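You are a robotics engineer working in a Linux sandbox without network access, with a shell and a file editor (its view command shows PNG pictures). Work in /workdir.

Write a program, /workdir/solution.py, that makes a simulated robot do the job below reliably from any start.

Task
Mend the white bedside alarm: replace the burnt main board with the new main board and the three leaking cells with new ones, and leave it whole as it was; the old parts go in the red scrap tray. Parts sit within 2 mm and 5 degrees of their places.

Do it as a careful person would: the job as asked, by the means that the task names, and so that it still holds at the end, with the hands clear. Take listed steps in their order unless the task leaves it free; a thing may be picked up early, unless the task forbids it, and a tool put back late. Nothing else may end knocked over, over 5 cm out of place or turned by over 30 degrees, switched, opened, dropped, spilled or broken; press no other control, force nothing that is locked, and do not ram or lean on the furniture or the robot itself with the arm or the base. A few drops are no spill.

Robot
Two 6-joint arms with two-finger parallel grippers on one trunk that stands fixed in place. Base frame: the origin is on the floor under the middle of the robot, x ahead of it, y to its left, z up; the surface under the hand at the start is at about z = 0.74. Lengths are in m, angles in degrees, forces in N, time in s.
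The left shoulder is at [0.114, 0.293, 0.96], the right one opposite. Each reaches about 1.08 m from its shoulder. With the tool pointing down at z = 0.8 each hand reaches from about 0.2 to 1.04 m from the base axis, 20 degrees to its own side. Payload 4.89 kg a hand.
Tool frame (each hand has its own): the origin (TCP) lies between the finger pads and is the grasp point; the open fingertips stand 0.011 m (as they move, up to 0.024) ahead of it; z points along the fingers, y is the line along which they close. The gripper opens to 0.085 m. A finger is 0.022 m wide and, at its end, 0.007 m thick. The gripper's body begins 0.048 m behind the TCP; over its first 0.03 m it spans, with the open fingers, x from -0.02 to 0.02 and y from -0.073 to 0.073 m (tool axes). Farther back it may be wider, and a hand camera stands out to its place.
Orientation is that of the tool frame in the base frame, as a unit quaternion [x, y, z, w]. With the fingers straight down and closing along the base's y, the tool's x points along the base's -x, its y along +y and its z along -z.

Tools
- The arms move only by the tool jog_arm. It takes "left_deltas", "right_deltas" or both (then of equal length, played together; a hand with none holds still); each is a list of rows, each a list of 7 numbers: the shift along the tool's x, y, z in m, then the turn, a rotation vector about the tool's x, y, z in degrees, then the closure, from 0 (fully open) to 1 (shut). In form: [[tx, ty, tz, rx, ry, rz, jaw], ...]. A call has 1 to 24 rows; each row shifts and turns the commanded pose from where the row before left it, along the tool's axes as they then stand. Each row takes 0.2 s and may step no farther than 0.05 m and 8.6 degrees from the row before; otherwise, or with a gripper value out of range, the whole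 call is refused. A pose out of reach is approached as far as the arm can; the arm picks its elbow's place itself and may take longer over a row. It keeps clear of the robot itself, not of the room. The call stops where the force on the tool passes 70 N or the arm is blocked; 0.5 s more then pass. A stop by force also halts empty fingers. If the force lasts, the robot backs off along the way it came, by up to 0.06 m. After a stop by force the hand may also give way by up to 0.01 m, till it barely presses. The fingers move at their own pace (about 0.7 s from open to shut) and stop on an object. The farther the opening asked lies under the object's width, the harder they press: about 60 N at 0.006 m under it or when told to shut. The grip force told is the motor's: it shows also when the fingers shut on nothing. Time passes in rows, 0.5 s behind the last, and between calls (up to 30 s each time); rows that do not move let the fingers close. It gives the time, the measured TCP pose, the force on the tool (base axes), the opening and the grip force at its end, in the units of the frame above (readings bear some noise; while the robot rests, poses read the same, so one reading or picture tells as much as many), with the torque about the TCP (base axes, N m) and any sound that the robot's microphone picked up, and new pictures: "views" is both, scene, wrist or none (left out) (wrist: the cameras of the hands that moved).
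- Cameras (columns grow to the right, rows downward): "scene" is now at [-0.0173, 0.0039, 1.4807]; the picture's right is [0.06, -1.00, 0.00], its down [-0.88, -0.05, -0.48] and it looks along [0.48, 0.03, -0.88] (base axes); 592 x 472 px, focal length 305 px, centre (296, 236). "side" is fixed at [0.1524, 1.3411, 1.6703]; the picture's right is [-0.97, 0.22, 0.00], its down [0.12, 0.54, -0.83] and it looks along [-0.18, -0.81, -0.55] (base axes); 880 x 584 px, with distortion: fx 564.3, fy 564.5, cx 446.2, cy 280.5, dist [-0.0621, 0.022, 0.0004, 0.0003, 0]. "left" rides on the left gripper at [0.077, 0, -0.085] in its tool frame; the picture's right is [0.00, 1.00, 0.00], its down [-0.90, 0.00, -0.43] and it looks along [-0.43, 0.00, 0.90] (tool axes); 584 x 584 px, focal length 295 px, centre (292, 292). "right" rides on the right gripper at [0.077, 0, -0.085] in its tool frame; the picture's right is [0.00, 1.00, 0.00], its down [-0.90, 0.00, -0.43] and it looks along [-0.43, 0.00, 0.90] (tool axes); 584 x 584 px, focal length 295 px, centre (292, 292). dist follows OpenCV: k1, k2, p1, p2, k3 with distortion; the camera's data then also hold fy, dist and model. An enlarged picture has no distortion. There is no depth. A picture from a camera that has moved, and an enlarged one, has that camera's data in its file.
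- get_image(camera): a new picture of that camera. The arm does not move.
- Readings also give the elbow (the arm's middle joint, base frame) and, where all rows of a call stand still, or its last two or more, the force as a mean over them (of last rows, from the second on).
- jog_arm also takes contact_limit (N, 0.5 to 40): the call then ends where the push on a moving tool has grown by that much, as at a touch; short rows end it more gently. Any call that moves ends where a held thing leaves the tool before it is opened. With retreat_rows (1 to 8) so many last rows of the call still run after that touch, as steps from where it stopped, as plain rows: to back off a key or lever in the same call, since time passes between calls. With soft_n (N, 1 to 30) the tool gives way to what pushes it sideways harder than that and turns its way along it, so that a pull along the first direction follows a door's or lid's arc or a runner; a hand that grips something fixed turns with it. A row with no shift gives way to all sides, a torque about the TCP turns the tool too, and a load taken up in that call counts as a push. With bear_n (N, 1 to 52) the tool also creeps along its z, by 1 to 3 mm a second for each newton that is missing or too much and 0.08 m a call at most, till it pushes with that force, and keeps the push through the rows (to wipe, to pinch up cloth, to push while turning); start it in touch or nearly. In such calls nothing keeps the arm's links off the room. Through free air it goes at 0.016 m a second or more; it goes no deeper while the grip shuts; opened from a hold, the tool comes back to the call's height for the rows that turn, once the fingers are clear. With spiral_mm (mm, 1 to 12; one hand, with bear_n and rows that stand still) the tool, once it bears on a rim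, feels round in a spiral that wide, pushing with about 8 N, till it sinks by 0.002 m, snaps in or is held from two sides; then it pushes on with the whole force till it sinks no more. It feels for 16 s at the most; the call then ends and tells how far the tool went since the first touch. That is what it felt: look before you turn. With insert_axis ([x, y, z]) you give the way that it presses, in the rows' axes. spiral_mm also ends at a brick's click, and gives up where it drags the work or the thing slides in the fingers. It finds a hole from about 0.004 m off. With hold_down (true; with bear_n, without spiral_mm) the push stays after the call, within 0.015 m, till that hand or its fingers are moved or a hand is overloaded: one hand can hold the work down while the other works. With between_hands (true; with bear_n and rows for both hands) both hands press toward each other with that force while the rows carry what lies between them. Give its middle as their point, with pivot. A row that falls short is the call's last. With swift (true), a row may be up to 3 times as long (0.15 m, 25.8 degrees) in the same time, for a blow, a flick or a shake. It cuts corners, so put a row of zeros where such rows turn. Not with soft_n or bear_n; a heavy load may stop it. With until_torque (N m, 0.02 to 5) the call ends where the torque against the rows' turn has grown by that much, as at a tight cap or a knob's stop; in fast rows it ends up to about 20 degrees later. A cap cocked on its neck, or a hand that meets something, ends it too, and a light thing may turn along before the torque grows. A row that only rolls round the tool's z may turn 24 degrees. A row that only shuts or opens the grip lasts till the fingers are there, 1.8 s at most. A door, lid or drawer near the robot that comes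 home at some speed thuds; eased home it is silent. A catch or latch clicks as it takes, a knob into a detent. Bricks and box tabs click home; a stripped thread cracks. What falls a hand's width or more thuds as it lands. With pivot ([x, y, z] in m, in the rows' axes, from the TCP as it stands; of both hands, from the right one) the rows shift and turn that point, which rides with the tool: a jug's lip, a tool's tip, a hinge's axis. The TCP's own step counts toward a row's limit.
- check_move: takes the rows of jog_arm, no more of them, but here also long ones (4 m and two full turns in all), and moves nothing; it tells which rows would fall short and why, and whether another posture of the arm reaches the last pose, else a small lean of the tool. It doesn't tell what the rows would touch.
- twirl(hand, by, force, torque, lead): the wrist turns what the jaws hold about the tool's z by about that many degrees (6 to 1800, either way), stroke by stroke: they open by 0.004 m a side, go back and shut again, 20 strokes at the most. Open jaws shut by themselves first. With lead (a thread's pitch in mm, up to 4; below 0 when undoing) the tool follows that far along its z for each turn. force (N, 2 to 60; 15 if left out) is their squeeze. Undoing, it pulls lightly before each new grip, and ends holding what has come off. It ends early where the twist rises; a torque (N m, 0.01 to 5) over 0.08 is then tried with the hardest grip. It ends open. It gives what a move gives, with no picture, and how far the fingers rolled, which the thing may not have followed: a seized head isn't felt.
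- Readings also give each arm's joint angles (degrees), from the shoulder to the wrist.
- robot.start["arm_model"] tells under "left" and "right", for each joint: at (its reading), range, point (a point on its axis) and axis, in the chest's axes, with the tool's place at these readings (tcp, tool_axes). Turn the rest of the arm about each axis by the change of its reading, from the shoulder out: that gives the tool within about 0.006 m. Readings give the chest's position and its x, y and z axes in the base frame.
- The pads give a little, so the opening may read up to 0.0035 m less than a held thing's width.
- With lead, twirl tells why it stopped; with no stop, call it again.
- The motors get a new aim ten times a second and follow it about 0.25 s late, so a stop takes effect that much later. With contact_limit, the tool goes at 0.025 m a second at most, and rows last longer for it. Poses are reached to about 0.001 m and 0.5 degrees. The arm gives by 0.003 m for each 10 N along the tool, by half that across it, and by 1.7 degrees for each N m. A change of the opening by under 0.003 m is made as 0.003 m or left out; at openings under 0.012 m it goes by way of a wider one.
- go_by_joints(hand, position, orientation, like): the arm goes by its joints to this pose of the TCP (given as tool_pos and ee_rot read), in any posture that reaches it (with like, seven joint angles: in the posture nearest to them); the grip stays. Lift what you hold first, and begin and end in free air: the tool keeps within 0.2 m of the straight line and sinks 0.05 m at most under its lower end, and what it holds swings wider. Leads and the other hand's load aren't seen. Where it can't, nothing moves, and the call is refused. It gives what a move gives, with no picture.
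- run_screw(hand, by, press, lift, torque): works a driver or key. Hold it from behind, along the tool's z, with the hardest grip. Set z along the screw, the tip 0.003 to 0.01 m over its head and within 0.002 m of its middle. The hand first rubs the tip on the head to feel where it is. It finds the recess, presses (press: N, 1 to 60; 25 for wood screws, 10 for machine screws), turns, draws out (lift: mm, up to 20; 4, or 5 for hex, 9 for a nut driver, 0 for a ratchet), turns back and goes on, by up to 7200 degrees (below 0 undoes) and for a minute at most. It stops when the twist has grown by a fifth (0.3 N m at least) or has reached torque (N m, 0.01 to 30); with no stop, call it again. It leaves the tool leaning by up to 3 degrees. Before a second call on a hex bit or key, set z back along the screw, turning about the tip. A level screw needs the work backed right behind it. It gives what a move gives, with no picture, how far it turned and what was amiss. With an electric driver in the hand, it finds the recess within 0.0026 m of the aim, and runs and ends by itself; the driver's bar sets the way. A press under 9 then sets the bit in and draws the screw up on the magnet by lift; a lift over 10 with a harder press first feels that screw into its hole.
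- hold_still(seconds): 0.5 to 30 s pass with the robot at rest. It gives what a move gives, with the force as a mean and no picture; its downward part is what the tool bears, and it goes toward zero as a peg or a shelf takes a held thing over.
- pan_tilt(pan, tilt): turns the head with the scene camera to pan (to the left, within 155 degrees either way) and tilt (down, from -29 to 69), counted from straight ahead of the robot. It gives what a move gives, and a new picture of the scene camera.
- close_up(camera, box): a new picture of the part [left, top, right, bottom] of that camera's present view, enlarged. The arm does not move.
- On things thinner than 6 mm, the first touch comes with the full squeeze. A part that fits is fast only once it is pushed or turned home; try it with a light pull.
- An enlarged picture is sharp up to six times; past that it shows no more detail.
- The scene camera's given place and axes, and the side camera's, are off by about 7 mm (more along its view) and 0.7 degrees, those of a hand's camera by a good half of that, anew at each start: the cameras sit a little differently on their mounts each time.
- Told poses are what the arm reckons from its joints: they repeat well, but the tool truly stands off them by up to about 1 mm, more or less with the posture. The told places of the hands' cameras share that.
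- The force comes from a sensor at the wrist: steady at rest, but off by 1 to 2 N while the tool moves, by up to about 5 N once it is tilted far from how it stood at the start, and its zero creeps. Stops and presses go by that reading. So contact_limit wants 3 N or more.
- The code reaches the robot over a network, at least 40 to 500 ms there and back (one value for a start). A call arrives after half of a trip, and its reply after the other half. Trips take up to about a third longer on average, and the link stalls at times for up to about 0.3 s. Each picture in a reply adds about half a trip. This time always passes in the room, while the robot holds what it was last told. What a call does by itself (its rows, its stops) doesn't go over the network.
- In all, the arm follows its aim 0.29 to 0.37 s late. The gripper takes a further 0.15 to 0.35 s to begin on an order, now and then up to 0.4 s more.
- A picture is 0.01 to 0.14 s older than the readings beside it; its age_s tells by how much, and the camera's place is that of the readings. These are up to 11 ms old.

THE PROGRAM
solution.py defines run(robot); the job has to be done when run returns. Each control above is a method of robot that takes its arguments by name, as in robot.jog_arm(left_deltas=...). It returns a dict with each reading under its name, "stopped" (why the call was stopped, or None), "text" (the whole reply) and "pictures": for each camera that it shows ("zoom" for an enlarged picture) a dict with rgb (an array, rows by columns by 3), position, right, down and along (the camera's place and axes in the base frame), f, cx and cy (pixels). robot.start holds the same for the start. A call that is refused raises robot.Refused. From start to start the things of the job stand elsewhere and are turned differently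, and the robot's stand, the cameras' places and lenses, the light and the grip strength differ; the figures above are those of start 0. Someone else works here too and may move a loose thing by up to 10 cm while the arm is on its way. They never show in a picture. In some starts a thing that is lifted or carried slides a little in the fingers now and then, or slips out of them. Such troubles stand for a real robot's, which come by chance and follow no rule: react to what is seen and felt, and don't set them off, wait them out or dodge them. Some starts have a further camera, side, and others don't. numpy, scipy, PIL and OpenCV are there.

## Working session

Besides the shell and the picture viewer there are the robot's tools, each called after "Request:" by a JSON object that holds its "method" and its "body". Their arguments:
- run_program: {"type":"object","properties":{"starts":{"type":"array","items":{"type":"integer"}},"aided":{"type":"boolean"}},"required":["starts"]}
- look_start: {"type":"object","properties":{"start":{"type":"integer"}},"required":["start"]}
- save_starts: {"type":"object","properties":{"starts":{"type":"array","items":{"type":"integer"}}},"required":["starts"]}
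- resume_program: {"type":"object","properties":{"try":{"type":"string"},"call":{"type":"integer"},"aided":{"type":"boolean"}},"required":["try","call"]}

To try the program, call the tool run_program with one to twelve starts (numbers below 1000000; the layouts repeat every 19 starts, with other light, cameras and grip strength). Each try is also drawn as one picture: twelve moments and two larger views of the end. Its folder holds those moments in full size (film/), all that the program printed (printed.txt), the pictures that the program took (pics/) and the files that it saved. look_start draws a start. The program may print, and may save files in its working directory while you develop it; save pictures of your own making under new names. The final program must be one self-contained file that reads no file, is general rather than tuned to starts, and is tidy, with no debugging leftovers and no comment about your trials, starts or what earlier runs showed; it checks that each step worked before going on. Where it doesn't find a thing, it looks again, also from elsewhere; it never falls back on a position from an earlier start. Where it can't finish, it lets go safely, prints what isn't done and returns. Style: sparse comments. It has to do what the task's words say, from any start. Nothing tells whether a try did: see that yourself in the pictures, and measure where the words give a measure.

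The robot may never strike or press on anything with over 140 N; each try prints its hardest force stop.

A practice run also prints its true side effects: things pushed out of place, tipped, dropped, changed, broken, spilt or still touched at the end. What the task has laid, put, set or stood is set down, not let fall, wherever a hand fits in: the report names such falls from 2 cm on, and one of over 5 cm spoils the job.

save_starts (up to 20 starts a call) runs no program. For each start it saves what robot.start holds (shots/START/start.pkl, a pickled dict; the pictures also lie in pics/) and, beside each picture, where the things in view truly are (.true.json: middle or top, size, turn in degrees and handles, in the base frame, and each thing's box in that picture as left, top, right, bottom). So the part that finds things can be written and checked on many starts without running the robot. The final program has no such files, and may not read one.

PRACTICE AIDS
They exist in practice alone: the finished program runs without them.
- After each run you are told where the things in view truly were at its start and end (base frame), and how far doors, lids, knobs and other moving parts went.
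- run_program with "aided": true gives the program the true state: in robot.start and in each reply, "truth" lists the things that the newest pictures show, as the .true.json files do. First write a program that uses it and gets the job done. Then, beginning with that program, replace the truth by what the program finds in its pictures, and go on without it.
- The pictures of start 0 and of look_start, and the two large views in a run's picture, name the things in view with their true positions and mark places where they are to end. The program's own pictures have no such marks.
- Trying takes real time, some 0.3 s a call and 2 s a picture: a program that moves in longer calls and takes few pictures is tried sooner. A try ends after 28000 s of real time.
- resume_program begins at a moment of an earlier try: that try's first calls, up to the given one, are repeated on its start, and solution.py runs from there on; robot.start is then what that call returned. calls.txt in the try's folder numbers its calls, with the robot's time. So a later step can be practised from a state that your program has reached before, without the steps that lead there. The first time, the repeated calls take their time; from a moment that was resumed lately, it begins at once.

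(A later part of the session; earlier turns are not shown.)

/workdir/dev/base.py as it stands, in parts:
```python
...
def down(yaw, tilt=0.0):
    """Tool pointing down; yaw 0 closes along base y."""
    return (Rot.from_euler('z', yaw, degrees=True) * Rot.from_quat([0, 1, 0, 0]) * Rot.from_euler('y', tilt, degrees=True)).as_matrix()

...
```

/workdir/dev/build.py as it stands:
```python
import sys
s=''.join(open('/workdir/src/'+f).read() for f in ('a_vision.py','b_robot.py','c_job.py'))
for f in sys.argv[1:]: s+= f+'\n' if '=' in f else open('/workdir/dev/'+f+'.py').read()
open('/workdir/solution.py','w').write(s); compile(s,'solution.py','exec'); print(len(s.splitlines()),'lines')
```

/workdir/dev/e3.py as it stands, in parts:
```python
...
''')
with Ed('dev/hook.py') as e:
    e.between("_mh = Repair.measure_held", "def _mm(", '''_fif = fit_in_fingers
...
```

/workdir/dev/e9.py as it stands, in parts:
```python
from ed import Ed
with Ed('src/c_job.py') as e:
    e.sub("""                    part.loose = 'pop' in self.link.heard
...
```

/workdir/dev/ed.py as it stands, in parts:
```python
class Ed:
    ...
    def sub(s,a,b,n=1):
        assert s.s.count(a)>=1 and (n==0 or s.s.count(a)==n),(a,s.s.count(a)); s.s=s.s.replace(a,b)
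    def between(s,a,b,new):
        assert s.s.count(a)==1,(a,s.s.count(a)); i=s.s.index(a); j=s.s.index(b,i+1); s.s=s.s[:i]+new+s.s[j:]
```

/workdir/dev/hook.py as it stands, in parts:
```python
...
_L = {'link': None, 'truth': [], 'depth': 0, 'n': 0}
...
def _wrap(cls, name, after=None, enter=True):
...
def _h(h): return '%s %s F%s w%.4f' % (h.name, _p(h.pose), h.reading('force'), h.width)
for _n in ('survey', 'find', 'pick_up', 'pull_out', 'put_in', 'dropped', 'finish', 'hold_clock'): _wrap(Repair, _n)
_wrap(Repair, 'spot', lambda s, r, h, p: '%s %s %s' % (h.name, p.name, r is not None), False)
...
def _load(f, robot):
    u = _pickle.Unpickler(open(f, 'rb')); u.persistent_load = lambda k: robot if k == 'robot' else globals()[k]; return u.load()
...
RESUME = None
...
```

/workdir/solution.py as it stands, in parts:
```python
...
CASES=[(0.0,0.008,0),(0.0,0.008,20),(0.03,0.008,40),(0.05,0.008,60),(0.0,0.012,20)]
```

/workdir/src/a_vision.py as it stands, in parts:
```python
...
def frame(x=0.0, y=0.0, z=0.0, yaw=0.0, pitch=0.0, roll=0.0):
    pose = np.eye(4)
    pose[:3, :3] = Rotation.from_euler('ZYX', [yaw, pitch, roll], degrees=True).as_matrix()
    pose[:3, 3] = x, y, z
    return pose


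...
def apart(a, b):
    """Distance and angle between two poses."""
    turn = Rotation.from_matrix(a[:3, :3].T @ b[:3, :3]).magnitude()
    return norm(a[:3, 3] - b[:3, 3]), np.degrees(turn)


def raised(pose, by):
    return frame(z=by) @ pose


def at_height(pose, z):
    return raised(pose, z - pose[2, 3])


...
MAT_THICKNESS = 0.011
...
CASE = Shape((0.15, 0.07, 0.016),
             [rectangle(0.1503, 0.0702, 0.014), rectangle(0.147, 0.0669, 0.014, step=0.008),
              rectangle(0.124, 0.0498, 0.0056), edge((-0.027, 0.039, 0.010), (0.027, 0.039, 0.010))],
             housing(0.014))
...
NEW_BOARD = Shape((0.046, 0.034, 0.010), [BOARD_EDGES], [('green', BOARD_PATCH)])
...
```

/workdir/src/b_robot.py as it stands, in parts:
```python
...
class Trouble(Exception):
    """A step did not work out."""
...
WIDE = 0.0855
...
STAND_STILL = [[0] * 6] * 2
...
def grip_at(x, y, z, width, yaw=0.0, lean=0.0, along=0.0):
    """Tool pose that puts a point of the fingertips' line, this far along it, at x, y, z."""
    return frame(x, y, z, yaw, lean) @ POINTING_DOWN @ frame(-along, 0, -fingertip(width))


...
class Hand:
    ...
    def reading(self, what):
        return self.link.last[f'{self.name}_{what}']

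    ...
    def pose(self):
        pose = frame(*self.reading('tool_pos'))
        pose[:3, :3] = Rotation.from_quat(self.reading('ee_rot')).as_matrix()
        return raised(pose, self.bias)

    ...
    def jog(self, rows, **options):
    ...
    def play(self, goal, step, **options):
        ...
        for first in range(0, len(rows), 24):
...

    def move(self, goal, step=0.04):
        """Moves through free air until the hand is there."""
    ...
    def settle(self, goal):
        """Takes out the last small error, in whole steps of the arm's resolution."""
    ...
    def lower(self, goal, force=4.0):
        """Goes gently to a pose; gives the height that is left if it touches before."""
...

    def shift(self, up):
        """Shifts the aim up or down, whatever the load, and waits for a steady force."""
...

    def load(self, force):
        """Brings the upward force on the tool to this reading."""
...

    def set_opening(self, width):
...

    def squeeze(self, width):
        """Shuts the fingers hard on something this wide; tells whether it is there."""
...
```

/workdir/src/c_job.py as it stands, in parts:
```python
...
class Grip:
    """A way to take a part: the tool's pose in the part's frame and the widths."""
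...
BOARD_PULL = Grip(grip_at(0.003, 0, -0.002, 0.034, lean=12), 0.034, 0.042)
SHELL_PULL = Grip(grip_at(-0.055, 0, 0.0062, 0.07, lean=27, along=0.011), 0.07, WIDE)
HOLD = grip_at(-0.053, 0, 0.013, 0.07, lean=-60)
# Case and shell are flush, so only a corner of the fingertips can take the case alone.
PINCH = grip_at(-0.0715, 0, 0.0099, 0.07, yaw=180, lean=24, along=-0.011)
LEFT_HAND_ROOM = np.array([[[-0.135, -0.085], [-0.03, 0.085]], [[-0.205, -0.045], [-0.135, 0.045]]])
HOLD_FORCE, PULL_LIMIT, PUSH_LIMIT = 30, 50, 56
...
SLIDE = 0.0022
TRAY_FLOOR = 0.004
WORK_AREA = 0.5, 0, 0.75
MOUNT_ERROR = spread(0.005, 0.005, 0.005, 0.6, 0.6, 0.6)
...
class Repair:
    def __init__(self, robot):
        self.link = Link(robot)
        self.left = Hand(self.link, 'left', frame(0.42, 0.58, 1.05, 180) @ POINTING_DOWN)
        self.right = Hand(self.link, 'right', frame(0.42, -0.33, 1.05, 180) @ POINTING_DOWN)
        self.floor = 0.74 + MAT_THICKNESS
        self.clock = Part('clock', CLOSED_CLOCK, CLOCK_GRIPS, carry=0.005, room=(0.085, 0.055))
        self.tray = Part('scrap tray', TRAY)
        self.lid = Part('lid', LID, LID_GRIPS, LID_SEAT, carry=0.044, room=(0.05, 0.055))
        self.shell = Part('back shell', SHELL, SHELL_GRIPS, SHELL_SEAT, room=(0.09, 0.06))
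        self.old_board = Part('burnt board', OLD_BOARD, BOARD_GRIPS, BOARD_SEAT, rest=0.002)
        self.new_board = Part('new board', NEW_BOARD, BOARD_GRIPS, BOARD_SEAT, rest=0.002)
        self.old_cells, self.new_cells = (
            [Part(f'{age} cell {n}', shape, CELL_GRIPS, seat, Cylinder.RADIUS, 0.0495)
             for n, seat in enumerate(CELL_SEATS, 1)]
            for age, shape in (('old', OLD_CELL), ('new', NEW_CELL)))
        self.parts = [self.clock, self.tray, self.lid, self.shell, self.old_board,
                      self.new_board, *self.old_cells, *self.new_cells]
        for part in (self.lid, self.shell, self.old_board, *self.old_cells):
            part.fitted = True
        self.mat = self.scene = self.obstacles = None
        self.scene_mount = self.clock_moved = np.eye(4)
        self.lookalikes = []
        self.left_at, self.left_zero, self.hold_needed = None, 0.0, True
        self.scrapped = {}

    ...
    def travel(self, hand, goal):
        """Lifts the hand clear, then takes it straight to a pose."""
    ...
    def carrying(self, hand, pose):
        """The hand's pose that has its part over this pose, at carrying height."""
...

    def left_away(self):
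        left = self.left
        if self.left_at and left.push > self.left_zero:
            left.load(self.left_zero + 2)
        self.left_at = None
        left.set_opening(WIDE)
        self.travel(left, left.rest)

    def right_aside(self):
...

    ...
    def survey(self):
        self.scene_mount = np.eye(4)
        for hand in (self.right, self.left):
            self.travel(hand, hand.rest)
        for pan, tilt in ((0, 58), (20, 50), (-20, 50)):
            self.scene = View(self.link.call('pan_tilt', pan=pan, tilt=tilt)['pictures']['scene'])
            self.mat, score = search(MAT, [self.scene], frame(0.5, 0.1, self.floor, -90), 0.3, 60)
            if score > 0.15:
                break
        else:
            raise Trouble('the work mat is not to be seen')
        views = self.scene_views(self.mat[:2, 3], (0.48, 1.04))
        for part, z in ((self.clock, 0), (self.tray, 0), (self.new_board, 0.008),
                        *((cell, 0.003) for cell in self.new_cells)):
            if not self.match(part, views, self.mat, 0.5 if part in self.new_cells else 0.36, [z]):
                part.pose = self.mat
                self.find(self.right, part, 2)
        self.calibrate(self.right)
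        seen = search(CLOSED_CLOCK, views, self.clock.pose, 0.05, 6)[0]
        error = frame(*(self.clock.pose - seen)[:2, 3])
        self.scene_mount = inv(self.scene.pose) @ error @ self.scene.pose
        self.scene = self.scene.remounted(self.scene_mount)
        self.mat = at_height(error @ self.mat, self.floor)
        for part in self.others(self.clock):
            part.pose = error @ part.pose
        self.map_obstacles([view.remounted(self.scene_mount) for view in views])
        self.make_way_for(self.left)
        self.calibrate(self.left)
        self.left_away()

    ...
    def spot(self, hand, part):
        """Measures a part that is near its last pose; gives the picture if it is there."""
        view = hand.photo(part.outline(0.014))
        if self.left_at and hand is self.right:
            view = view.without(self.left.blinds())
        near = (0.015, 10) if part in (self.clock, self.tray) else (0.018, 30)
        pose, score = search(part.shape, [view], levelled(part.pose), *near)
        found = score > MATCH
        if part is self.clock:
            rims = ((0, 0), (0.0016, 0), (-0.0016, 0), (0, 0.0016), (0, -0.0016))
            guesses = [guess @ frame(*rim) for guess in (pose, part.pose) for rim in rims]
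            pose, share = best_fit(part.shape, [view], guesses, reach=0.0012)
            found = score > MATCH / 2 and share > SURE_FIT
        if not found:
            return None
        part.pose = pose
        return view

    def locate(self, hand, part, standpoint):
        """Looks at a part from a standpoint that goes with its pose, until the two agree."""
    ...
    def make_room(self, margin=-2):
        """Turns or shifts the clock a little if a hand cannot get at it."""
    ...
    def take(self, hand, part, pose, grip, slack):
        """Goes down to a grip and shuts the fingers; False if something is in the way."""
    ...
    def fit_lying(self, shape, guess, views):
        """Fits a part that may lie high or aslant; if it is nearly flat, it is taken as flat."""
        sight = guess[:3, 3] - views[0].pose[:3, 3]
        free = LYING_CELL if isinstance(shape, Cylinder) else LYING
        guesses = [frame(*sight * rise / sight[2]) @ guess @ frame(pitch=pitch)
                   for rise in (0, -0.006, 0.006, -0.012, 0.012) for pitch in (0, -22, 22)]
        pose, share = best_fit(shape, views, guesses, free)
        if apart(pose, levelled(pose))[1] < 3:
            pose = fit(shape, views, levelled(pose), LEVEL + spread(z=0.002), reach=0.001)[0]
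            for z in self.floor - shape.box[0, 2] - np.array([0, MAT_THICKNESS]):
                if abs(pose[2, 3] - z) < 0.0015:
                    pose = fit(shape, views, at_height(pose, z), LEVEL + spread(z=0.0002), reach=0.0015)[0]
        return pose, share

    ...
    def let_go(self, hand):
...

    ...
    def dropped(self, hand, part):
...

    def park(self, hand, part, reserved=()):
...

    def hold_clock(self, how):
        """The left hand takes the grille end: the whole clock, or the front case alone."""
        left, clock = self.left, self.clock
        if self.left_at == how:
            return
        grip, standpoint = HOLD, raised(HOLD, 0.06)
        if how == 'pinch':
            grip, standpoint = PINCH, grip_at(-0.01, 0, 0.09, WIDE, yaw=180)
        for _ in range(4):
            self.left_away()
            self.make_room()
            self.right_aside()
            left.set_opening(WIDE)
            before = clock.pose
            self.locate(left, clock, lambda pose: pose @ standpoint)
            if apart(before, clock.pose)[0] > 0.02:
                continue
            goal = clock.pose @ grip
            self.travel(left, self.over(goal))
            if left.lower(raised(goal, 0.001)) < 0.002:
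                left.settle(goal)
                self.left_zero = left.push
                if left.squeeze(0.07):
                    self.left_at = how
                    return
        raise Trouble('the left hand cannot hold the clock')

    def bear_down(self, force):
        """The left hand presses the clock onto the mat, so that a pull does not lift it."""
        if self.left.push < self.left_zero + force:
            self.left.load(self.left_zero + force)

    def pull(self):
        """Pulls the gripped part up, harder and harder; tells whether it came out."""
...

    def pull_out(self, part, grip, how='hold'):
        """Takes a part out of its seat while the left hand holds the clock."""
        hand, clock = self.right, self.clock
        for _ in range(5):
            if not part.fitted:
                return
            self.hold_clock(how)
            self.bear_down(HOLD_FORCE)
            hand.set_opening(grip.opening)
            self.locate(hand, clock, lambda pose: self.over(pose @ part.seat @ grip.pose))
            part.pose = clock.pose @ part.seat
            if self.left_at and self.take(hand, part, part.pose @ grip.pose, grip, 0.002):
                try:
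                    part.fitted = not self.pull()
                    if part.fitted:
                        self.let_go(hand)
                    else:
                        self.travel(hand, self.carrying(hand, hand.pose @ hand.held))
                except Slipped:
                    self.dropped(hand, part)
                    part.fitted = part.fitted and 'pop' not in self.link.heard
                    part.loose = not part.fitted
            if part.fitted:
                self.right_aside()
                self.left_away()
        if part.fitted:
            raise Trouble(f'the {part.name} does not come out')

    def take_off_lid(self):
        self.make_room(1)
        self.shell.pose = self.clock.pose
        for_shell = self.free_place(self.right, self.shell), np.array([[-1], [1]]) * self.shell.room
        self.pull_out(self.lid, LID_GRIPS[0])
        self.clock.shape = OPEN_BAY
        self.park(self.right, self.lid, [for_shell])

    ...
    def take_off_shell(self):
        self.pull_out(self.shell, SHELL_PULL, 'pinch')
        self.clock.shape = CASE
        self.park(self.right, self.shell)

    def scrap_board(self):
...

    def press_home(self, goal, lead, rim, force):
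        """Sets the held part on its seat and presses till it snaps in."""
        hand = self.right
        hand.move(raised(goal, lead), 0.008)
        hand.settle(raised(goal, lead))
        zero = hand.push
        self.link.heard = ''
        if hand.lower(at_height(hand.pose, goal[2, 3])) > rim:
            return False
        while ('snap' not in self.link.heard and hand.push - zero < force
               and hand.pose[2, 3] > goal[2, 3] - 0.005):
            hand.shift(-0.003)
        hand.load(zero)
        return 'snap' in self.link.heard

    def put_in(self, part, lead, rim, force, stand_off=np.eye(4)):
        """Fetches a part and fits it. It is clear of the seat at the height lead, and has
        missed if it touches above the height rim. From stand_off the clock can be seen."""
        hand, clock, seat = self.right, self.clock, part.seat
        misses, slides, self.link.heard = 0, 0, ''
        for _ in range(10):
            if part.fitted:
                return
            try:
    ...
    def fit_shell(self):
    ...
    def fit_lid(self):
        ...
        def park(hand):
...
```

Request:
{"method": "resume_program", "body": {"try": "032_start35", "call": 171, "aided": true}}

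```text
start 35: the program ran to its end; ended at 587 s after 88 calls; force stops 2, the hardest at 83 N; side effects: none; picture: runs/037_start35/film.png
truly, at the start (base frame, m): clock front case middle [0.429, 0.196, 0.759], turned -60.0 degrees; new main board middle [0.39, 0.033, 0.764], turned -90.0 degrees; clock back shell middle [0.427, 0.195, 0.775], turned -60.0 degrees; new cell middle [0.3, -0.118, 0.754], turned 81.0 degrees; new cell middle [0.334, -0.053, 0.756], turned -164.0 degrees; new cell middle [0.41, -0.147, 0.756], turned -140.0 degrees; battery bay lid middle [0.434, 0.183, 0.785], turned -60.0 degrees; red scrap tray top [0.54, -0.032, 0.755], turned -90.0 degrees; scrap tray middle [0.54, -0.032, 0.764], turned -90.0 degrees; project board middle [0.465, 0.173, 0.75], turned -90.0 degrees; leaflet middle [0.848, 0.131, 0.873], turned -76.0 degrees; teal t-shirt middle [0.644, 0.687, 0.776], its own corners (two of the hem, then the upper outer ends) [[0.589, 0.642, 0.741], [0.626, 0.758, 0.741], [0.567, 0.687, 0.744], [0.668, 0.607, 0.741]], the middle of its top edge [0.603, 0.607, 0.762], 14% lying open
truly, at the end (base frame, m): clock front case middle [0.431, 0.2, 0.759], turned -81.0 degrees; new main board middle [0.391, 0.033, 0.764], turned -90.0 degrees; clock back shell middle [0.552, 0.155, 0.765], turned -81.0 degrees; new cell middle [0.298, -0.118, 0.753], turned 79.0 degrees; new cell middle [0.335, -0.053, 0.756], turned -164.0 degrees; new cell middle [0.411, -0.147, 0.756], turned -140.0 degrees; battery bay lid middle [0.534, 0.331, 0.758], turned -82.0 degrees; burnt main board middle [0.425, 0.221, 0.767], turned -81.0 degrees; leaking cell middle [0.54, -0.031, 0.76], turned 90.0 degrees; leaking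 cell middle [0.542, -0.002, 0.76], turned 90.0 degrees; leaking cell middle [0.542, 0.027, 0.76], turned 89.0 degrees; red scrap tray top [0.541, -0.031, 0.755], turned -90.0 degrees; project board middle [0.466, 0.173, 0.75], turned -90.0 degrees; scrap tray middle [0.541, -0.031, 0.764], turned -90.0 degrees; leaflet middle [0.848, 0.131, 0.873], turned -76.0 degrees; teal t-shirt middle [0.644, 0.687, 0.776], its own corners (two of the hem, then the upper outer ends) [[0.589, 0.642, 0.741], [0.626, 0.758, 0.741], [0.567, 0.687, 0.744], [0.668, 0.607, 0.741]], the middle of its top edge [0.603, 0.607, 0.762], 14% lying open
0.0 0.008 0 G56.2 | 0.2 F17 | 0.7 F18 | 1.6 F20 | 2.3 F18 | 3.2 F24 | 4.4 F28 w0.0698 [-2.4, -3.1, 28.3]
0.0 0.008 20 G53.9 | 0.4 F16 | 0.5 F12 | 1.0 F20 | 2.0 F24 | 2.8 F24 | 3.6 F25 | 3.9 F31 | 4.5 F36 w0.0698 [-6.7, -4.4, 35.5]
0.03 0.008 40 G56.2 | 0.2 F15 | 0.7 F19 | 1.3 F22 | 1.7 F27 | 2.0 F32 | 2.3 F33 | 2.5 F38 | 3.0 F43 | 3.5 F45 | 4.2 F48 w0.0698 [-8.0, -0.5, 47.9]
no take 0.05 0.008 60
0.0 0.012 20 G54.9 | 0.1 F14 | 0.2 F15 | 0.6 F24 | 1.2 F26 | 1.7 F26 | 2.0 F30 | 2.2 F34 | 4.8 F33 w0.0698 [-4.9, -3.2, 32.7]
```

```bash
cd /workdir; grep "passed its" runs/037_start35/log.txt | cut -c1-120; cat > dev/x12.py <<'EOF'
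def run(robot):
    repair, k0, _L['n'] = _load(RESUME, robot); _L['link'] = repair.link; repair.link.last = robot.start
    r = repair; hand = r.right; left = r.left
    for over, z, lean, opening, step in CASES:
        r.hold_clock('pinch'); seen = r.clock.pose
        hand.set_opening(WIDE)
        r.locate(hand, r.clock, lambda pose: r.over(pose @ r.shell.seat @ SHELL_PULL.pose))
        r.shell.pose = r.clock.pose @ r.shell.seat
        r.take(hand, r.shell, r.shell.pose @ SHELL_PULL.pose, SHELL_PULL, 0.002)
        left.set_opening(WIDE); r.left_at = None
        pinch = grip_at(-0.075 + over, 0, z, 0.07, yaw=180, lean=lean, along=-0.011)
        left.move(raised(seen @ frame(-0.02) @ pinch, 0.03))
        start = hand.pose; hand.move(raised(start, 0.03), 0.008); up = hand.pose[2, 3] - start[2, 3]
        goal = raised(seen @ pinch, up); left.move(goal, 0.008); left.settle(goal); left.set_opening(opening)
        r.link.heard = ''; fs = ['G%.0f' % left.reading('gripper_force')]; h0 = hand.pose[2, 3] - left.pose[2, 3]; zero = hand.push
        while 'pop' not in r.link.heard and hand.push > -52 and len(fs) < 22 and left.width > 0.068 and hand.pose[2, 3] - left.pose[2, 3] - h0 < 0.012:
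            jaw = 1 - left.opening / WIDE
            st = hand.jog([[*hand.pose[2, :3] * step, 0, 0, 0]] + STAND_STILL, left_deltas=[[*map(float, q), jaw] for q in [[*left.pose[2, :3] * -step, 0, 0, 0]] + STAND_STILL])
            fs.append('%.1f:%.0f%s' % ((hand.pose[2, 3] - left.pose[2, 3] - h0) * 1e3, zero - hand.push, ' STOP' + st[-50:-40] if st else ''))
        print(over, z, lean, opening, 'pop' in r.link.heard, ' '.join(fs), left.width)
        if 'pop' not in r.link.heard:
            hand.load(zero); left.set_opening(WIDE); left.move(raised(seen @ frame(-0.03) @ pinch, 0.04)); r.left_away()
            hand.lower(raised(start, -0.003)); r.let_go(hand); r.right_aside(); continue
        hand.move(raised(hand.pose, 0.02))
        left.lower(raised(seen @ pinch, max(0, 0.022 * np.sin(np.radians(lean)) - z + 0.002)))
        left.set_opening(WIDE); left.move(frame(z=0.02) @ seen @ frame(-0.02) @ inv(seen) @ left.pose)
        r.left_away(); r.clock.shape = CASE; r.shell.fitted = False
        r.fit_shell(); r.right_aside()
EOF
python3 dev/build.py hook x12 "RESUME='/workdir/runs/032_start35/ck05.pkl'" "CASES=[(0.004,0.0095,24,0.059,0.001),(0.007,0.007,50,0.059,0.001),(0.004,0.0095,24,0.0675,0.001),(0.007,0.007,50,0.0675,0.001),(0.004,0.0095,24,0.0675,0.008)]"
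```

```text
1629 lines
```

Request:
{"method": "resume_program", "body": {"try": "032_start35", "call": 136, "aided": true}}

```text
start 35: the program ran to its end; ended at 910 s after 272 calls; force stops 0; side effects: none; picture: runs/038_start35/film.png
truly, at the start (base frame, m): clock front case middle [0.429, 0.196, 0.759], turned -60.0 degrees; new main board middle [0.39, 0.033, 0.764], turned -90.0 degrees; clock back shell middle [0.427, 0.195, 0.775], turned -60.0 degrees; new cell middle [0.3, -0.118, 0.754], turned 81.0 degrees; new cell middle [0.334, -0.053, 0.756], turned -164.0 degrees; new cell middle [0.41, -0.147, 0.756], turned -140.0 degrees; battery bay lid middle [0.434, 0.183, 0.785], turned -60.0 degrees; red scrap tray top [0.54, -0.032, 0.755], turned -90.0 degrees; scrap tray middle [0.54, -0.032, 0.764], turned -90.0 degrees; project board middle [0.465, 0.173, 0.75], turned -90.0 degrees; leaflet middle [0.848, 0.131, 0.873], turned -76.0 degrees; teal t-shirt middle [0.644, 0.687, 0.776], its own corners (two of the hem, then the upper outer ends) [[0.589, 0.642, 0.741], [0.626, 0.758, 0.741], [0.567, 0.687, 0.744], [0.668, 0.607, 0.741]], the middle of its top edge [0.603, 0.607, 0.762], 14% lying open
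truly, at the end (base frame, m): clock front case middle [0.426, 0.202, 0.759], turned -79.0 degrees; new main board middle [0.39, 0.033, 0.764], turned -90.0 degrees; clock back shell middle [0.425, 0.202, 0.775], turned -79.0 degrees; new cell middle [0.297, -0.118, 0.753], turned 79.0 degrees; new cell middle [0.334, -0.053, 0.756], turned -164.0 degrees; new cell middle [0.41, -0.147, 0.756], turned -140.0 degrees; battery bay lid middle [0.533, 0.331, 0.758], turned -82.0 degrees; leaking cell middle [0.54, -0.031, 0.76], turned 90.0 degrees; leaking cell middle [0.541, -0.002, 0.76], turned 90.0 degrees; leaking cell middle [0.542, 0.027, 0.76], turned 89.0 degrees; red scrap tray top [0.54, -0.032, 0.755], turned -90.0 degrees; scrap tray middle [0.54, -0.032, 0.764], turned -90.0 degrees; project board middle [0.465, 0.173, 0.75], turned -90.0 degrees; banana plug middle [0.466, -0.452, 0.746], turned 0.0 degrees; banana plug middle [0.424, -0.452, 0.746], turned 0.0 degrees; banana plug middle [0.504, -0.452, 0.746], turned 0.0 degrees
0.004 0.0095 24 0.059 True G57 0.0:3 0.1:6 0.1:8 0.2:9 0.4:13 0.4:14 0.5:16 0.5:20 18.8:-1 0.0698
0.007 0.007 50 0.059 True G57 0.0:3 0.2:8 0.3:10 0.4:14 0.5:17 0.6:19 0.6:22 17.1:-2 0.0698
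0.004 0.0095 24 0.0675 False G17 -0.2:2 -0.2:6 -0.1:8 0.6:9 2.2:9 5.2:9 7.1:8 8.5:9 8.4:12 8.8:14 8.9:16 12.2:13 0.0698
0.007 0.007 50 0.0675 False G17 0.2:3 -0.1:7 0.9:10 1.7:12 1.8:16 2.0:16 5.4:16 7.6:16 18.2:-0 0.0662
0.004 0.0095 24 0.0675 True G16 8.0:13 32.9:-2 0.0698
```

```bash
cd /workdir; cp src/c_job.py dev/c_job_v6.bak
cat dev/ed.py; cat > /tmp/e.py <<'EOF'
import sys; sys.path.insert(0,'/workdir/dev')
from ed import Ed
with Ed('src/c_job.py') as e:
    e.sub("""SHELL_PULL = Grip(grip_at(-0.055, 0, 0.0062, 0.07, lean=27, along=0.011), 0.07, WIDE)
HOLD = grip_at(-0.053, 0, 0.013, 0.07, lean=-60)
# Case and shell are flush, so only a corner of the fingertips can take the case alone.
PINCH = grip_at(-0.0715, 0, 0.0099, 0.07, yaw=180, lean=24, along=-0.011)
""", """SHELL_PULL = Grip(grip_at(-0.064, 0, 0.005, 0.07, lean=20, along=0.011), 0.07, WIDE)
HOLD = grip_at(-0.053, 0, 0.013, 0.07, lean=-60)
# Case and shell are flush: only a corner of the fingertips can take the case alone, and the
# other corner then juts out under it. So the clock is lifted for that, and set down upright.
PINCH, UPRIGHT_PINCH = (grip_at(-0.0675, 0, 0.006, 0.07, lean=lean, along=-0.011) for lean in (-55, -10))
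PINCH_LIFT = 0.019
""")
    e.sub("self.left_at, self.left_zero, self.hold_needed = None, 0.0, True", "self.left_at_clock, self.left_zero, self.hold_needed = False, 0.0, True")
    e.sub("""        if self.left_at and left.push > self.left_zero:
            left.load(self.left_zero + 2)
        self.left_at = None
""", """        if self.left_at_clock and left.push > self.left_zero:
            left.load(self.left_zero + 2)
        self.left_at_clock = False
""")
    e.sub("if self.left_at and hand is self.right:", "if self.left_at_clock and hand is self.right:")
    e.between("    def hold_clock(self, how):", "    def bear_down(self, force):", '''    def left_to_clock(self):
        """Brings the open left hand over the grille end and measures the clock from there."""
        for _ in range(4):
            self.left_away()
            self.make_room()
            self.right_aside()
            before = self.clock.pose
            self.locate(self.left, self.clock, lambda pose: pose @ raised(HOLD, 0.06))
            if apart(before, self.clock.pose)[0] < 0.02:
                self.left_zero = self.left.push
                return
        raise Trouble('the clock does not stay in its place')

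    def hold_clock(self):
        left = self.left
        for _ in range(4):
            if self.left_at_clock:
                return
            self.left_to_clock()
            goal = self.clock.pose @ HOLD
            self.travel(left, self.over(goal))
            if left.lower(raised(goal, 0.001)) < 0.002:
                left.settle(goal)
                self.left_zero = left.push
                self.left_at_clock = left.squeeze(0.07)
        if not self.left_at_clock:
            raise Trouble('the left hand cannot hold the clock')

''')
    e.between("    def pull_out(self, part, grip, how='hold'):", "    def take_off_lid(self):", '''    def take_fitted(self, part, grip):
        """The right hand grips a part in its seat, unless the left one had to leave meanwhile."""
        hand, clock, before = self.right, self.clock, self.clock.pose
        hand.set_opening(grip.opening)
        self.locate(hand, clock, lambda pose: self.over(pose @ part.seat @ grip.pose))
        part.pose = clock.pose @ part.seat
        return (self.left_at_clock and apart(before, clock.pose)[0] < 0.007
                and self.take(hand, part, part.pose @ grip.pose, grip, 0.002))

    def slipped_in_pull(self, part):
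        self.dropped(self.right, part)
        part.fitted = part.fitted and 'pop' not in self.link.heard
        part.loose = not part.fitted

    def pull_out(self, part, grip):
        """Takes a part out of its seat while the left hand holds the clock."""
        hand = self.right
        for _ in range(5):
            if not part.fitted:
                return
            self.hold_clock()
            self.bear_down(HOLD_FORCE)
            if self.take_fitted(part, grip):
                try:
                    part.fitted = not self.pull()
                    if part.fitted:
                        self.let_go(hand)
                    else:
                        self.travel(hand, self.carrying(hand, hand.pose @ hand.held))
                except Slipped:
                    self.slipped_in_pull(part)
            if part.fitted:
                self.right_aside()
                self.left_away()
        if part.fitted:
            raise Trouble(f'the {part.name} does not come out')

    def pull_apart(self, pinch, step):
        """Lifts the clock by its shell, pinches the case and pulls; tells whether they parted."""
        left, right = self.left, self.right
        start = right.pose
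        right.move(raised(start, PINCH_LIFT), 0.007)
        pinch = raised(pinch, right.pose[2, 3] - start[2, 3])
        left.move(pinch, 0.008)
        left.settle(pinch)
        if left.squeeze(0.07):
            zero = right.push
            right.play(raised(right.pose, 0.029), step)
            if 'pop' in self.link.heard or (abs(right.push - zero) < 3 and left.width > 0.066):
                return True
            right.load(zero)
        left.set_opening(WIDE)
        left.move(pinch @ frame(z=-0.025))
        right.lower(raised(start, -0.003))
        self.let_go(right)
        return False

    def part_shell(self, step):
        """One attempt at taking the shell off the case."""
        left, shell = self.left, self.shell
        self.left_to_clock()
        seen = self.clock.pose
        self.travel(left, raised(seen @ PINCH, PINCH_LIFT) @ frame(z=-0.025))
        self.left_at_clock, self.link.heard = True, ''
        try:
            if self.take_fitted(shell, SHELL_PULL):
                shell.fitted = not self.pull_apart(seen @ PINCH, step)
            self.right_aside()
        except Slipped:
            self.slipped_in_pull(shell)
            self.right_aside()
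        finally:
            if not shell.fitted:
                self.clock.shape = CASE
        if left.opening < WIDE and left.width > 0.066:
            left.move(raised(seen @ UPRIGHT_PINCH, 0.008))
            left.lower(seen @ UPRIGHT_PINCH)
        self.left_at_clock = False
        self.left_away()

''')
    e.sub("""        self.pull_out(self.shell, SHELL_PULL, 'pinch')
        self.clock.shape = CASE
        self.park(self.right, self.shell)
""", """        for step in (0.01, 0.01, 0.03, 0.03, 0.03):
            if self.shell.fitted:
                self.part_shell(step)
        if self.shell.fitted:
            raise Trouble('the back shell does not come off')
        self.park(self.right, self.shell)
""")
    e.sub("""            for z in self.floor - shape.box[0, 2] - np.array([0, MAT_THICKNESS]):
                if abs(pose[2, 3] - z) < 0.0015:
""", """            for z in self.floor - shape.box[0, 2] + np.array([-MAT_THICKNESS, 0, BOARD_STAND]):
                if abs(pose[2, 3] - z) < 0.003:
""")
    e.sub("TRAY_FLOOR = 0.004\n", "TRAY_FLOOR, BOARD_STAND = 0.004, 0.008\n")
    e.sub("(self.new_board, 0.008),", "(self.new_board, BOARD_STAND),")
EOF
python3 /tmp/e.py; grep -n "left_at\b" src/c_job.py; grep -h "measure_loose" runs/03[12]_*/log.txt | awk '{print $7}' | sort | uniq -c | sort -k2 | awk '{printf "%s:%s ", $2, $1}'
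```

```text
class Ed:
    def __init__(s,f): s.f='/workdir/'+f; s.s=open(s.f).read()
    def __enter__(s): return s
    def __exit__(s,t,*a):
        if t is None: open(s.f,'w').write(s.s)
    def sub(s,a,b,n=1):
        assert s.s.count(a)>=1 and (n==0 or s.s.count(a)==n),(a,s.s.count(a)); s.s=s.s.replace(a,b)
    def between(s,a,b,new):
        assert s.s.count(a)==1,(a,s.s.count(a)); i=s.s.index(a); j=s.s.index(b,i+1); s.s=s.s[:i]+new+s.s[j:]
0.7448:2 0.7449:1 0.7452:1 0.7453:1 0.7501:1 0.7502:1 0.7504:3 0.7505:5 0.7506:5 0.7507:5 0.7508:3 0.7509:7 0.7510:1 0.7513:2 0.7514:1 0.7515:1 0.7516:1 0.7523:1 0.7530:1 0.7532:1 0.7553:2 0.7556:1 0.7557:3 0.7558:4 0.7559:6 0.7560:3 0.7561:2 0.7562:1 0.7563:1 0.7567:1 0.7578:1 0.7579:1 0.7583:1 0.7588:2 0.7590:3 0.7597:2 0.7598:1 0.7606:1 
```

```bash
cd /workdir; cat > /tmp/e.py <<'EOF'
import sys; sys.path.insert(0,'/workdir/dev')
from ed import Ed
with Ed('src/c_job.py') as e:
    e.sub("""            self.right_aside()
        except Slipped:
            self.slipped_in_pull(shell)
            self.right_aside()
        finally:
            if not shell.fitted:
                self.clock.shape = CASE
""", """            self.right_aside()
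        except Slipped:
            self.slipped_in_pull(shell)
            self.right_aside()
""")
    e.sub("""            raise Trouble('the back shell does not come off')
""", """            raise Trouble('the back shell does not come off')
        self.clock.shape = CASE
""")
    e.sub("""            for z in self.floor - shape.box[0, 2] + np.array([-MAT_THICKNESS, 0, BOARD_STAND]):
""", """            grounds = [-MAT_THICKNESS, 0] + [BOARD_STAND] * (shape is NEW_BOARD)
            for z in self.floor - shape.box[0, 2] + np.array(grounds):
""")
with Ed('dev/hook.py') as e:
    e.sub("'finish', 'hold_clock')", "'finish', 'hold_clock', 'part_shell')")
    e.s += "_wrap(Repair, 'pull_apart', lambda s, r, *a: '%s %s | %s' % (r, _h(s.left), _h(s.right)))\n"
EOF
python3 /tmp/e.py; cat > dev/x13.py <<'EOF'
def run(robot):
    repair, k0, _L['n'] = _load(RESUME, robot); _L['link'] = repair.link; repair.link.last = robot.start
    r = repair; r.left_at_clock = bool(r.left_at)
    for step in CASES:
        r.part_shell(step); print(step, r.shell.fitted)
        if not r.shell.fitted:
            r.clock.shape = CASE; r.fit_shell()
    _pickle.dump(_VIEWS, open('views.pkl', 'wb'))
EOF
python3 dev/build.py hook x13 "RESUME='/workdir/runs/032_start35/ck05.pkl'" "CASES=[0.01,0.01,0.03]"
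```

```text
1667 lines
```

Request:
{"method": "resume_program", "body": {"try": "032_start35", "call": 136, "aided": true}}

```text
start 35: the program ran to its end; ended at 444 s after 39 calls; force stops 0; side effects: none; picture: runs/039_start35/film.png
truly, at the start (base frame, m): clock front case middle [0.429, 0.196, 0.759], turned -60.0 degrees; new main board middle [0.39, 0.033, 0.764], turned -90.0 degrees; clock back shell middle [0.427, 0.195, 0.775], turned -60.0 degrees; new cell middle [0.3, -0.118, 0.754], turned 81.0 degrees; new cell middle [0.334, -0.053, 0.756], turned -164.0 degrees; new cell middle [0.41, -0.147, 0.756], turned -140.0 degrees; battery bay lid middle [0.434, 0.183, 0.785], turned -60.0 degrees; red scrap tray top [0.54, -0.032, 0.755], turned -90.0 degrees; scrap tray middle [0.54, -0.032, 0.764], turned -90.0 degrees; project board middle [0.465, 0.173, 0.75], turned -90.0 degrees; leaflet middle [0.848, 0.131, 0.873], turned -76.0 degrees; teal t-shirt middle [0.644, 0.687, 0.776], its own corners (two of the hem, then the upper outer ends) [[0.589, 0.642, 0.741], [0.626, 0.758, 0.741], [0.567, 0.687, 0.744], [0.668, 0.607, 0.741]], the middle of its top edge [0.603, 0.607, 0.762], 14% lying open
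truly, at the end (base frame, m): clock front case middle [0.429, 0.198, 0.759], turned -81.0 degrees; new main board middle [0.39, 0.033, 0.764], turned -90.0 degrees; clock back shell middle [0.427, 0.198, 0.775], turned -81.0 degrees; new cell middle [0.299, -0.118, 0.754], turned 80.0 degrees; new cell middle [0.334, -0.053, 0.756], turned -164.0 degrees; new cell middle [0.41, -0.147, 0.756], turned -140.0 degrees; battery bay lid middle [0.533, 0.331, 0.758], turned -82.0 degrees; leaking cell middle [0.54, -0.031, 0.76], turned 90.0 degrees; leaking cell middle [0.541, -0.002, 0.76], turned 90.0 degrees; leaking cell middle [0.542, 0.027, 0.76], turned 89.0 degrees; red scrap tray top [0.54, -0.032, 0.755], turned -90.0 degrees; scrap tray middle [0.54, -0.032, 0.764], turned -90.0 degrees; project board middle [0.465, 0.173, 0.75], turned -90.0 degrees; banana plug middle [0.466, -0.452, 0.746], turned 0.0 degrees; banana plug middle [0.424, -0.452, 0.746], turned 0.0 degrees; banana plug middle [0.504, -0.452, 0.746], turned 0.0 degrees
0.01 True
0.01 True
0.03 True
```

```bash
cd /workdir; cut -c1-220 runs/039_start35/log.txt | head -24
```

```text
 136  337.9  > part_shell
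 142  356.8    search OPEN_BAY r 0.015 (0.4254 0.1986 0.7505 y-80.8 p0.0) 0.91
 142  356.8    fit OPEN_BAY (0.4252 0.1983 0.7505 y-80.4 p-0.0) 0.84/0.84 ~ clock front case [0.429, 0.198, 0.759] -81.0 0
 142  356.8   = spot left clock True
 146  365.4    search OPEN_BAY r 0.015 (0.4268 0.1983 0.7505 y-81.2 p0.0) 0.45
 146  365.4    fit OPEN_BAY (0.4271 0.1983 0.7505 y-80.9 p-0.0) 1.00/0.50 ~ clock front case [0.429, 0.198, 0.759] -81.0 0
 146  365.4   = spot right clock True
 147  369.0    !  stopped in row 8 (right hand): TOUCH (hand on the other arm)
 147  369.0   = lower gap 34.2 side [-1.4 -0.5] right (0.4148 0.2656 0.8190 y-80.4 p20.1) F[1.0, -0.8, 0.1] w0.0853
 152  383.2  > part_shell
 154  388.7    search OPEN_BAY r 0.015 (0.4247 0.1983 0.7505 y-80.1 p0.0) 0.91
 154  388.7    fit OPEN_BAY (0.4250 0.1986 0.7505 y-80.5 p-0.0) 0.95/0.85 ~ clock front case [0.429, 0.198, 0.759] -81.0 0
 154  388.7   = spot left clock True
 157  394.9    search OPEN_BAY r 0.015 (0.4274 0.1986 0.7505 y-80.5 p0.0) 0.45
 157  394.9    fit OPEN_BAY (0.4271 0.1983 0.7505 y-80.9 p-0.0) 1.00/0.50 ~ clock front case [0.429, 0.198, 0.759] -81.0 0
 157  394.9   = spot right clock True
 158  398.6    !  stopped in row 8 (right hand): TOUCH (hand on the other arm)
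 158  398.6   = lower gap 33.9 side [-1.   0.5] right (0.4152 0.2666 0.8187 y-80.4 p19.9) F[0.4, -1.0, 0.6] w0.0853
 163  412.8  > part_shell
 165  418.3    search OPEN_BAY r 0.015 (0.4255 0.1983 0.7505 y-80.1 p0.0) 0.90
 165  418.3    fit OPEN_BAY (0.4252 0.1987 0.7505 y-80.4 p-0.0) 0.95/0.81 ~ clock front case [0.429, 0.198, 0.759] -81.0 0
 165  418.3   = spot left clock True
 168  424.5    search OPEN_BAY r 0.015 (0.4276 0.1987 0.7505 y-80.4 p0.0) 0.44
 168  424.5    fit OPEN_BAY (0.4272 0.1981 0.7505 y-80.9 p-0.0) 1.00/0.50 ~ clock front case [0.429, 0.198, 0.759] -81.0 0
```

```bash
cd /workdir; cat > /tmp/e.py <<'EOF'
import sys; sys.path.insert(0,'/workdir/dev')
from ed import Ed
with Ed('src/c_job.py') as e:
    e.sub("grip_at(-0.064, 0, 0.005, 0.07, lean=20, along=0.011)", "grip_at(-0.052, 0, 0.005, 0.07, lean=24, along=0.011)")
    e.sub("0.07, lean=lean, along=-0.011) for lean in (-55, -10))", "0.07, lean=lean, along=0.011) for lean in (-55, -10))")
EOF
python3 /tmp/e.py; python3 dev/build.py hook x13 "RESUME='/workdir/runs/032_start35/ck05.pkl'" "CASES=[0.01,0.01,0.03]"
```

```text
1667 lines
```

Request:
{"method": "resume_program", "body": {"try": "032_start35", "call": 136, "aided": true}}

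```text
start 35: the program ran to its end; ended at 689 s after 157 calls; force stops 0; side effects: none; picture: runs/040_start35/film.png
truly, at the start (base frame, m): clock front case middle [0.429, 0.196, 0.759], turned -60.0 degrees; new main board middle [0.39, 0.033, 0.764], turned -90.0 degrees; clock back shell middle [0.427, 0.195, 0.775], turned -60.0 degrees; new cell middle [0.3, -0.118, 0.754], turned 81.0 degrees; new cell middle [0.334, -0.053, 0.756], turned -164.0 degrees; new cell middle [0.41, -0.147, 0.756], turned -140.0 degrees; battery bay lid middle [0.434, 0.183, 0.785], turned -60.0 degrees; red scrap tray top [0.54, -0.032, 0.755], turned -90.0 degrees; scrap tray middle [0.54, -0.032, 0.764], turned -90.0 degrees; project board middle [0.465, 0.173, 0.75], turned -90.0 degrees; leaflet middle [0.848, 0.131, 0.873], turned -76.0 degrees; teal t-shirt middle [0.644, 0.687, 0.776], its own corners (two of the hem, then the upper outer ends) [[0.589, 0.642, 0.741], [0.626, 0.758, 0.741], [0.567, 0.687, 0.744], [0.668, 0.607, 0.741]], the middle of its top edge [0.603, 0.607, 0.762], 14% lying open
truly, at the end (base frame, m): clock front case middle [0.426, 0.195, 0.759], turned -82.0 degrees; new main board middle [0.39, 0.033, 0.764], turned -90.0 degrees; clock back shell middle [0.424, 0.195, 0.775], turned -82.0 degrees; new cell middle [0.298, -0.118, 0.753], turned 79.0 degrees; new cell middle [0.334, -0.053, 0.756], turned -164.0 degrees; new cell middle [0.41, -0.147, 0.756], turned -140.0 degrees; battery bay lid middle [0.533, 0.331, 0.758], turned -82.0 degrees; leaking cell middle [0.54, -0.031, 0.76], turned 90.0 degrees; leaking cell middle [0.541, -0.002, 0.76], turned 90.0 degrees; leaking cell middle [0.542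, 0.027, 0.76], turned 89.0 degrees; red scrap tray top [0.54, -0.031, 0.755], turned -90.0 degrees; project board middle [0.465, 0.173, 0.75], turned -90.0 degrees; scrap tray middle [0.54, -0.031, 0.764], turned -90.0 degrees; teal t-shirt middle [0.644, 0.687, 0.776], its own corners (two of the hem, then the upper outer ends) [[0.589, 0.642, 0.741], [0.626, 0.758, 0.741], [0.567, 0.687, 0.744], [0.668, 0.607, 0.741]], the middle of its top edge [0.603, 0.607, 0.762], 14% lying open; banana plug middle [0.424, 0.798, 0.746], turned 180.0 degrees; banana plug middle [0.386, 0.798, 0.746], turned -180.0 degrees
0.01 False
0.01 False
0.03 False
```

```bash
cd /workdir; d=$(ls -d runs/*_start35 | tail -1); grep -v "search\|spot" $d/log.txt | cut -c1-230 | head -40
```

```text
 136  337.9  > part_shell
 142  356.8    fit OPEN_BAY (0.4254 0.1985 0.7505 y-80.4 p-0.0) 0.83/0.83 ~ clock front case [0.429, 0.198, 0.759] -81.0 0
 146  365.4    fit OPEN_BAY (0.4272 0.1985 0.7505 y-80.9 p-0.0) 1.00/0.50 ~ clock front case [0.429, 0.198, 0.759] -81.0 0
 147  370.8   = lower gap 0.0 side [ 0.  -0.5] right (0.4185 0.2527 0.7851 y-80.9 p23.7) F[0.4, -0.4, 0.5] w0.0853
 147  370.8   = settle off [ 0.  -0.5  0.1] 0.29
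 148  372.6   = squeeze True right (0.4185 0.2526 0.7855 y-80.9 p23.9) F[-0.2, -0.9, 1.0] w0.0698
 148  372.6   > pull_apart
 150  377.0    = settle off [ 0.2 -0.   0.2] 0.33
 151  378.9    = squeeze True left (0.4115 0.2849 0.7759 y-80.0 p-54.6) F[1.4, 1.0, 1.2] w0.0698
 152  380.9    ! ['heard: pop'] 
 152  380.9   = pull_apart True left (0.4104 0.2842 0.7756 y-80.0 p-54.8) F[-2.1, -0.5, -0.3] w0.0698 | right (0.4184 0.2526 0.8335 y-80.9 p23.9) F[0.6, -0.6, -0.2] w0.0698
 155  389.0   = lower gap 0.0 side [0.4 0.6] left (0.4122 0.2791 0.7710 y-80.2 p-10.0) F[0.6, 0.8, 2.0] w0.0698
 158  397.2  > put_in back shell 50
 158  397.2   = held_squarely False [-54.8 -0.0 -2.3 y0.0]
 158  397.2   > transfer right back shell
 158  397.2    = free_place (0.5688 0.1908 0.7505 y-80.9 p0.0)
 160  406.3     !  stopped in row 12 (right hand): TOUCH
 160  406.3    = lower gap 12.4 side [ 0.  -0.3] right (0.5602 0.2446 0.7759 y-80.9 p23.9) F[0.7, -0.6, 1.3] w0.0698
 163  412.3   > pick_up right back shell
 168  418.9     fit SHELL (0.5689 0.1899 0.7509 y-81.0 p0.2) 0.98/0.93 ~ clock back shell [0.569, 0.19, 0.765] -81.0 0
 168  418.9    = measure_loose (0.5689 0.1899 0.7507 y-81.0 p-0.0)
 169  424.0    = lower gap 0.0 side [0.2 0.2] right (0.5691 0.1901 0.7733 y-81.2 p-0.1) F[0.5, 0.0, 0.2] w0.0850
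 169  424.0    = settle off [ 0.2  0.2 -0.1] 0.27
 170  425.8    = squeeze True right (0.5691 0.1900 0.7734 y-81.2 p-0.1) F[0.2, -1.0, 1.3] w0.0698
 171  427.9   = held_squarely True [-0.1 -0.0 -0.0 y0.2]
 173  430.6    fit CASE (0.4252 0.1969 0.7505 y-81.3 p-0.0) 0.99/0.47 ~ clock front case [0.426, 0.197, 0.759] -81.0 0
 175  434.1    held sunk -0.3 0.88 at (0.4251 0.1965 0.7863 y-81.3 p0.1) ~ clock back shell [0.425, 0.196, 0.8] -81.0 0
 175  434.1   = has_slid no
 177  438.6    = settle off [-0.1  0.4 -0.2] 0.12
 178  440.7    = lower gap 0.0 side [ 0.1 -0.2] right (0.4252 0.1971 0.7842 y-81.6 p-0.1) F[0.8, -0.2, 2.2] w0.0698
 179  442.4    = shift -3.0 z0.7841 F[-0.4, -1.3, 9.2]
 180  444.1    = shift -3.0 z0.7840 F[-1.5, -2.7, 15.5]
 181  445.7    = shift -3.0 z0.7840 F[-2.8, -4.4, 21.6]
 182  447.4    = shift -3.0 z0.7839 F[-3.0, -3.0, 25.5]
 183  449.1     ! ['heard: snap'] 
 183  449.1    = shift -3.0 z0.7830 F[-2.8, -4.6, 30.0]
 184  450.8    = shift 7.1 z0.7831 F[-1.9, -1.1, 17.2]
 185  452.4    = shift 4.1 z0.7831 F[1.8, 1.2, 8.5]
 186  454.1    = shift 2.1 z0.7832 F[0.3, 1.6, 4.4]
 187  455.8    = shift 1.2 z0.7832 F[0.6, 0.1, 0.4]
```

```bash
cd /workdir; cat > /tmp/e.py <<'EOF'
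import sys; sys.path.insert(0,'/workdir/dev')
from ed import Ed
with Ed('src/c_job.py') as e:
    e.between("    def press_home(self, goal, lead, rim, force):", "    def put_in(", '''    def press(self, zero, force, lowest):
        """Presses down until something snaps in; tells whether it did."""
        hand = self.right
        while 'snap' not in self.link.heard and hand.push - zero < force and hand.pose[2, 3] > lowest:
            hand.shift(-0.003)
        hand.load(zero)
        return 'snap' in self.link.heard

    def press_home(self, goal, lead, rim, force):
        """Sets the held part on its seat and presses till it snaps in."""
        hand = self.right
        hand.move(raised(goal, lead), 0.008)
        hand.settle(raised(goal, lead))
        zero = hand.push
        self.link.heard = ''
        return hand.lower(at_height(hand.pose, goal[2, 3])) <= rim and self.press(zero, force, goal[2, 3] - 0.003)

    def press_on_top(self, part):
        """Lets go of a part on its seat and presses it home with the shut fingers."""
        hand = self.right
        self.let_go(hand)
        part.pose = self.clock.pose @ part.seat
        top = part.pose @ grip_at(0, 0, 0.012, 0)
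        hand.set_opening(0)
        self.travel(hand, self.over(top))
        zero = hand.push
        part.fitted = hand.lower(top) > 0 and self.press(zero, PUSH_LIMIT, top[2, 3])
        part.loose = not part.fitted
        self.travel(hand, self.over(top))

''')
    e.sub("""                    self.let_go(hand)
                elif misses % 2 == 0:
""", """                    self.let_go(hand)
                elif part in (self.shell, self.lid) and hand.pose[2, 3] < goal[2, 3] - 0.002:
                    self.press_on_top(part)
                elif misses % 2 == 0:
""")
with Ed('dev/hook.py') as e:
    e.sub("'hold_clock', 'part_shell')", "'hold_clock', 'part_shell', 'press_on_top')")
EOF
python3 /tmp/e.py; cat > dev/x14.py <<'EOF'
def run(robot):
    repair, k0, _L['n'] = _load(RESUME, robot); _L['link'] = repair.link; repair.link.last = robot.start
    r = repair; r.left_at_clock = False
    ph = Repair.press_home
    def weak(self, *a):
        self.right.set_opening(self.right.part.width - 0.003); return ph(self, *a)
    Repair.press_home = weak
    r.fit_shell(); print(r.shell.fitted)
    r.fit_lid(); print(r.lid.fitted)
EOF
python3 dev/build.py hook x14 "RESUME='/workdir/runs/032_start35/ck08.pkl'"
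```

```text
1684 lines
```

Request:
{"method": "resume_program", "body": {"try": "032_start35", "call": 229, "aided": true}}

```text
start 35: the program ran to its end; ended at 669 s after 66 calls; force stops 0; side effects: none; picture: runs/041_start35/film.png
truly, at the start (base frame, m): clock front case middle [0.429, 0.196, 0.759], turned -60.0 degrees; new main board middle [0.39, 0.033, 0.764], turned -90.0 degrees; clock back shell middle [0.427, 0.195, 0.775], turned -60.0 degrees; new cell middle [0.3, -0.118, 0.754], turned 81.0 degrees; new cell middle [0.334, -0.053, 0.756], turned -164.0 degrees; new cell middle [0.41, -0.147, 0.756], turned -140.0 degrees; battery bay lid middle [0.434, 0.183, 0.785], turned -60.0 degrees; red scrap tray top [0.54, -0.032, 0.755], turned -90.0 degrees; scrap tray middle [0.54, -0.032, 0.764], turned -90.0 degrees; project board middle [0.465, 0.173, 0.75], turned -90.0 degrees; leaflet middle [0.848, 0.131, 0.873], turned -76.0 degrees; teal t-shirt middle [0.644, 0.687, 0.776], its own corners (two of the hem, then the upper outer ends) [[0.589, 0.642, 0.741], [0.626, 0.758, 0.741], [0.567, 0.687, 0.744], [0.668, 0.607, 0.741]], the middle of its top edge [0.603, 0.607, 0.762], 14% lying open
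truly, at the end (base frame, m): clock front case middle [0.431, 0.204, 0.759], turned -80.0 degrees; new main board middle [0.425, 0.225, 0.767], turned -80.0 degrees; clock back shell middle [0.429, 0.204, 0.775], turned -80.0 degrees; new cell middle [0.298, -0.118, 0.753], turned 79.0 degrees; new cell middle [0.334, -0.053, 0.756], turned -164.0 degrees; new cell middle [0.41, -0.147, 0.756], turned -140.0 degrees; battery bay lid middle [0.432, 0.19, 0.785], turned -80.0 degrees; burnt main board middle [0.54, -0.08, 0.76], turned -1.0 degrees; leaking cell middle [0.54, -0.032, 0.76], turned 90.0 degrees; leaking cell middle [0.541, -0.002, 0.76], turned 90.0 degrees; leaking cell middle [0.542, 0.027, 0.76], turned 89.0 degrees; red scrap tray top [0.54, -0.033, 0.755], turned -90.0 degrees; project board middle [0.465, 0.173, 0.75], turned -90.0 degrees; scrap tray middle [0.54, -0.033, 0.764], turned -90.0 degrees; teal t-shirt middle [0.644, 0.687, 0.776], its own corners (two of the hem, then the upper outer ends) [[0.589, 0.642, 0.741], [0.626, 0.758, 0.741], [0.567, 0.687, 0.744], [0.668, 0.607, 0.741]], the middle of its top edge [0.603, 0.607, 0.762], 14% lying open; banana plug middle [0.424, 0.798, 0.746], turned 180.0 degrees
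True
True
```

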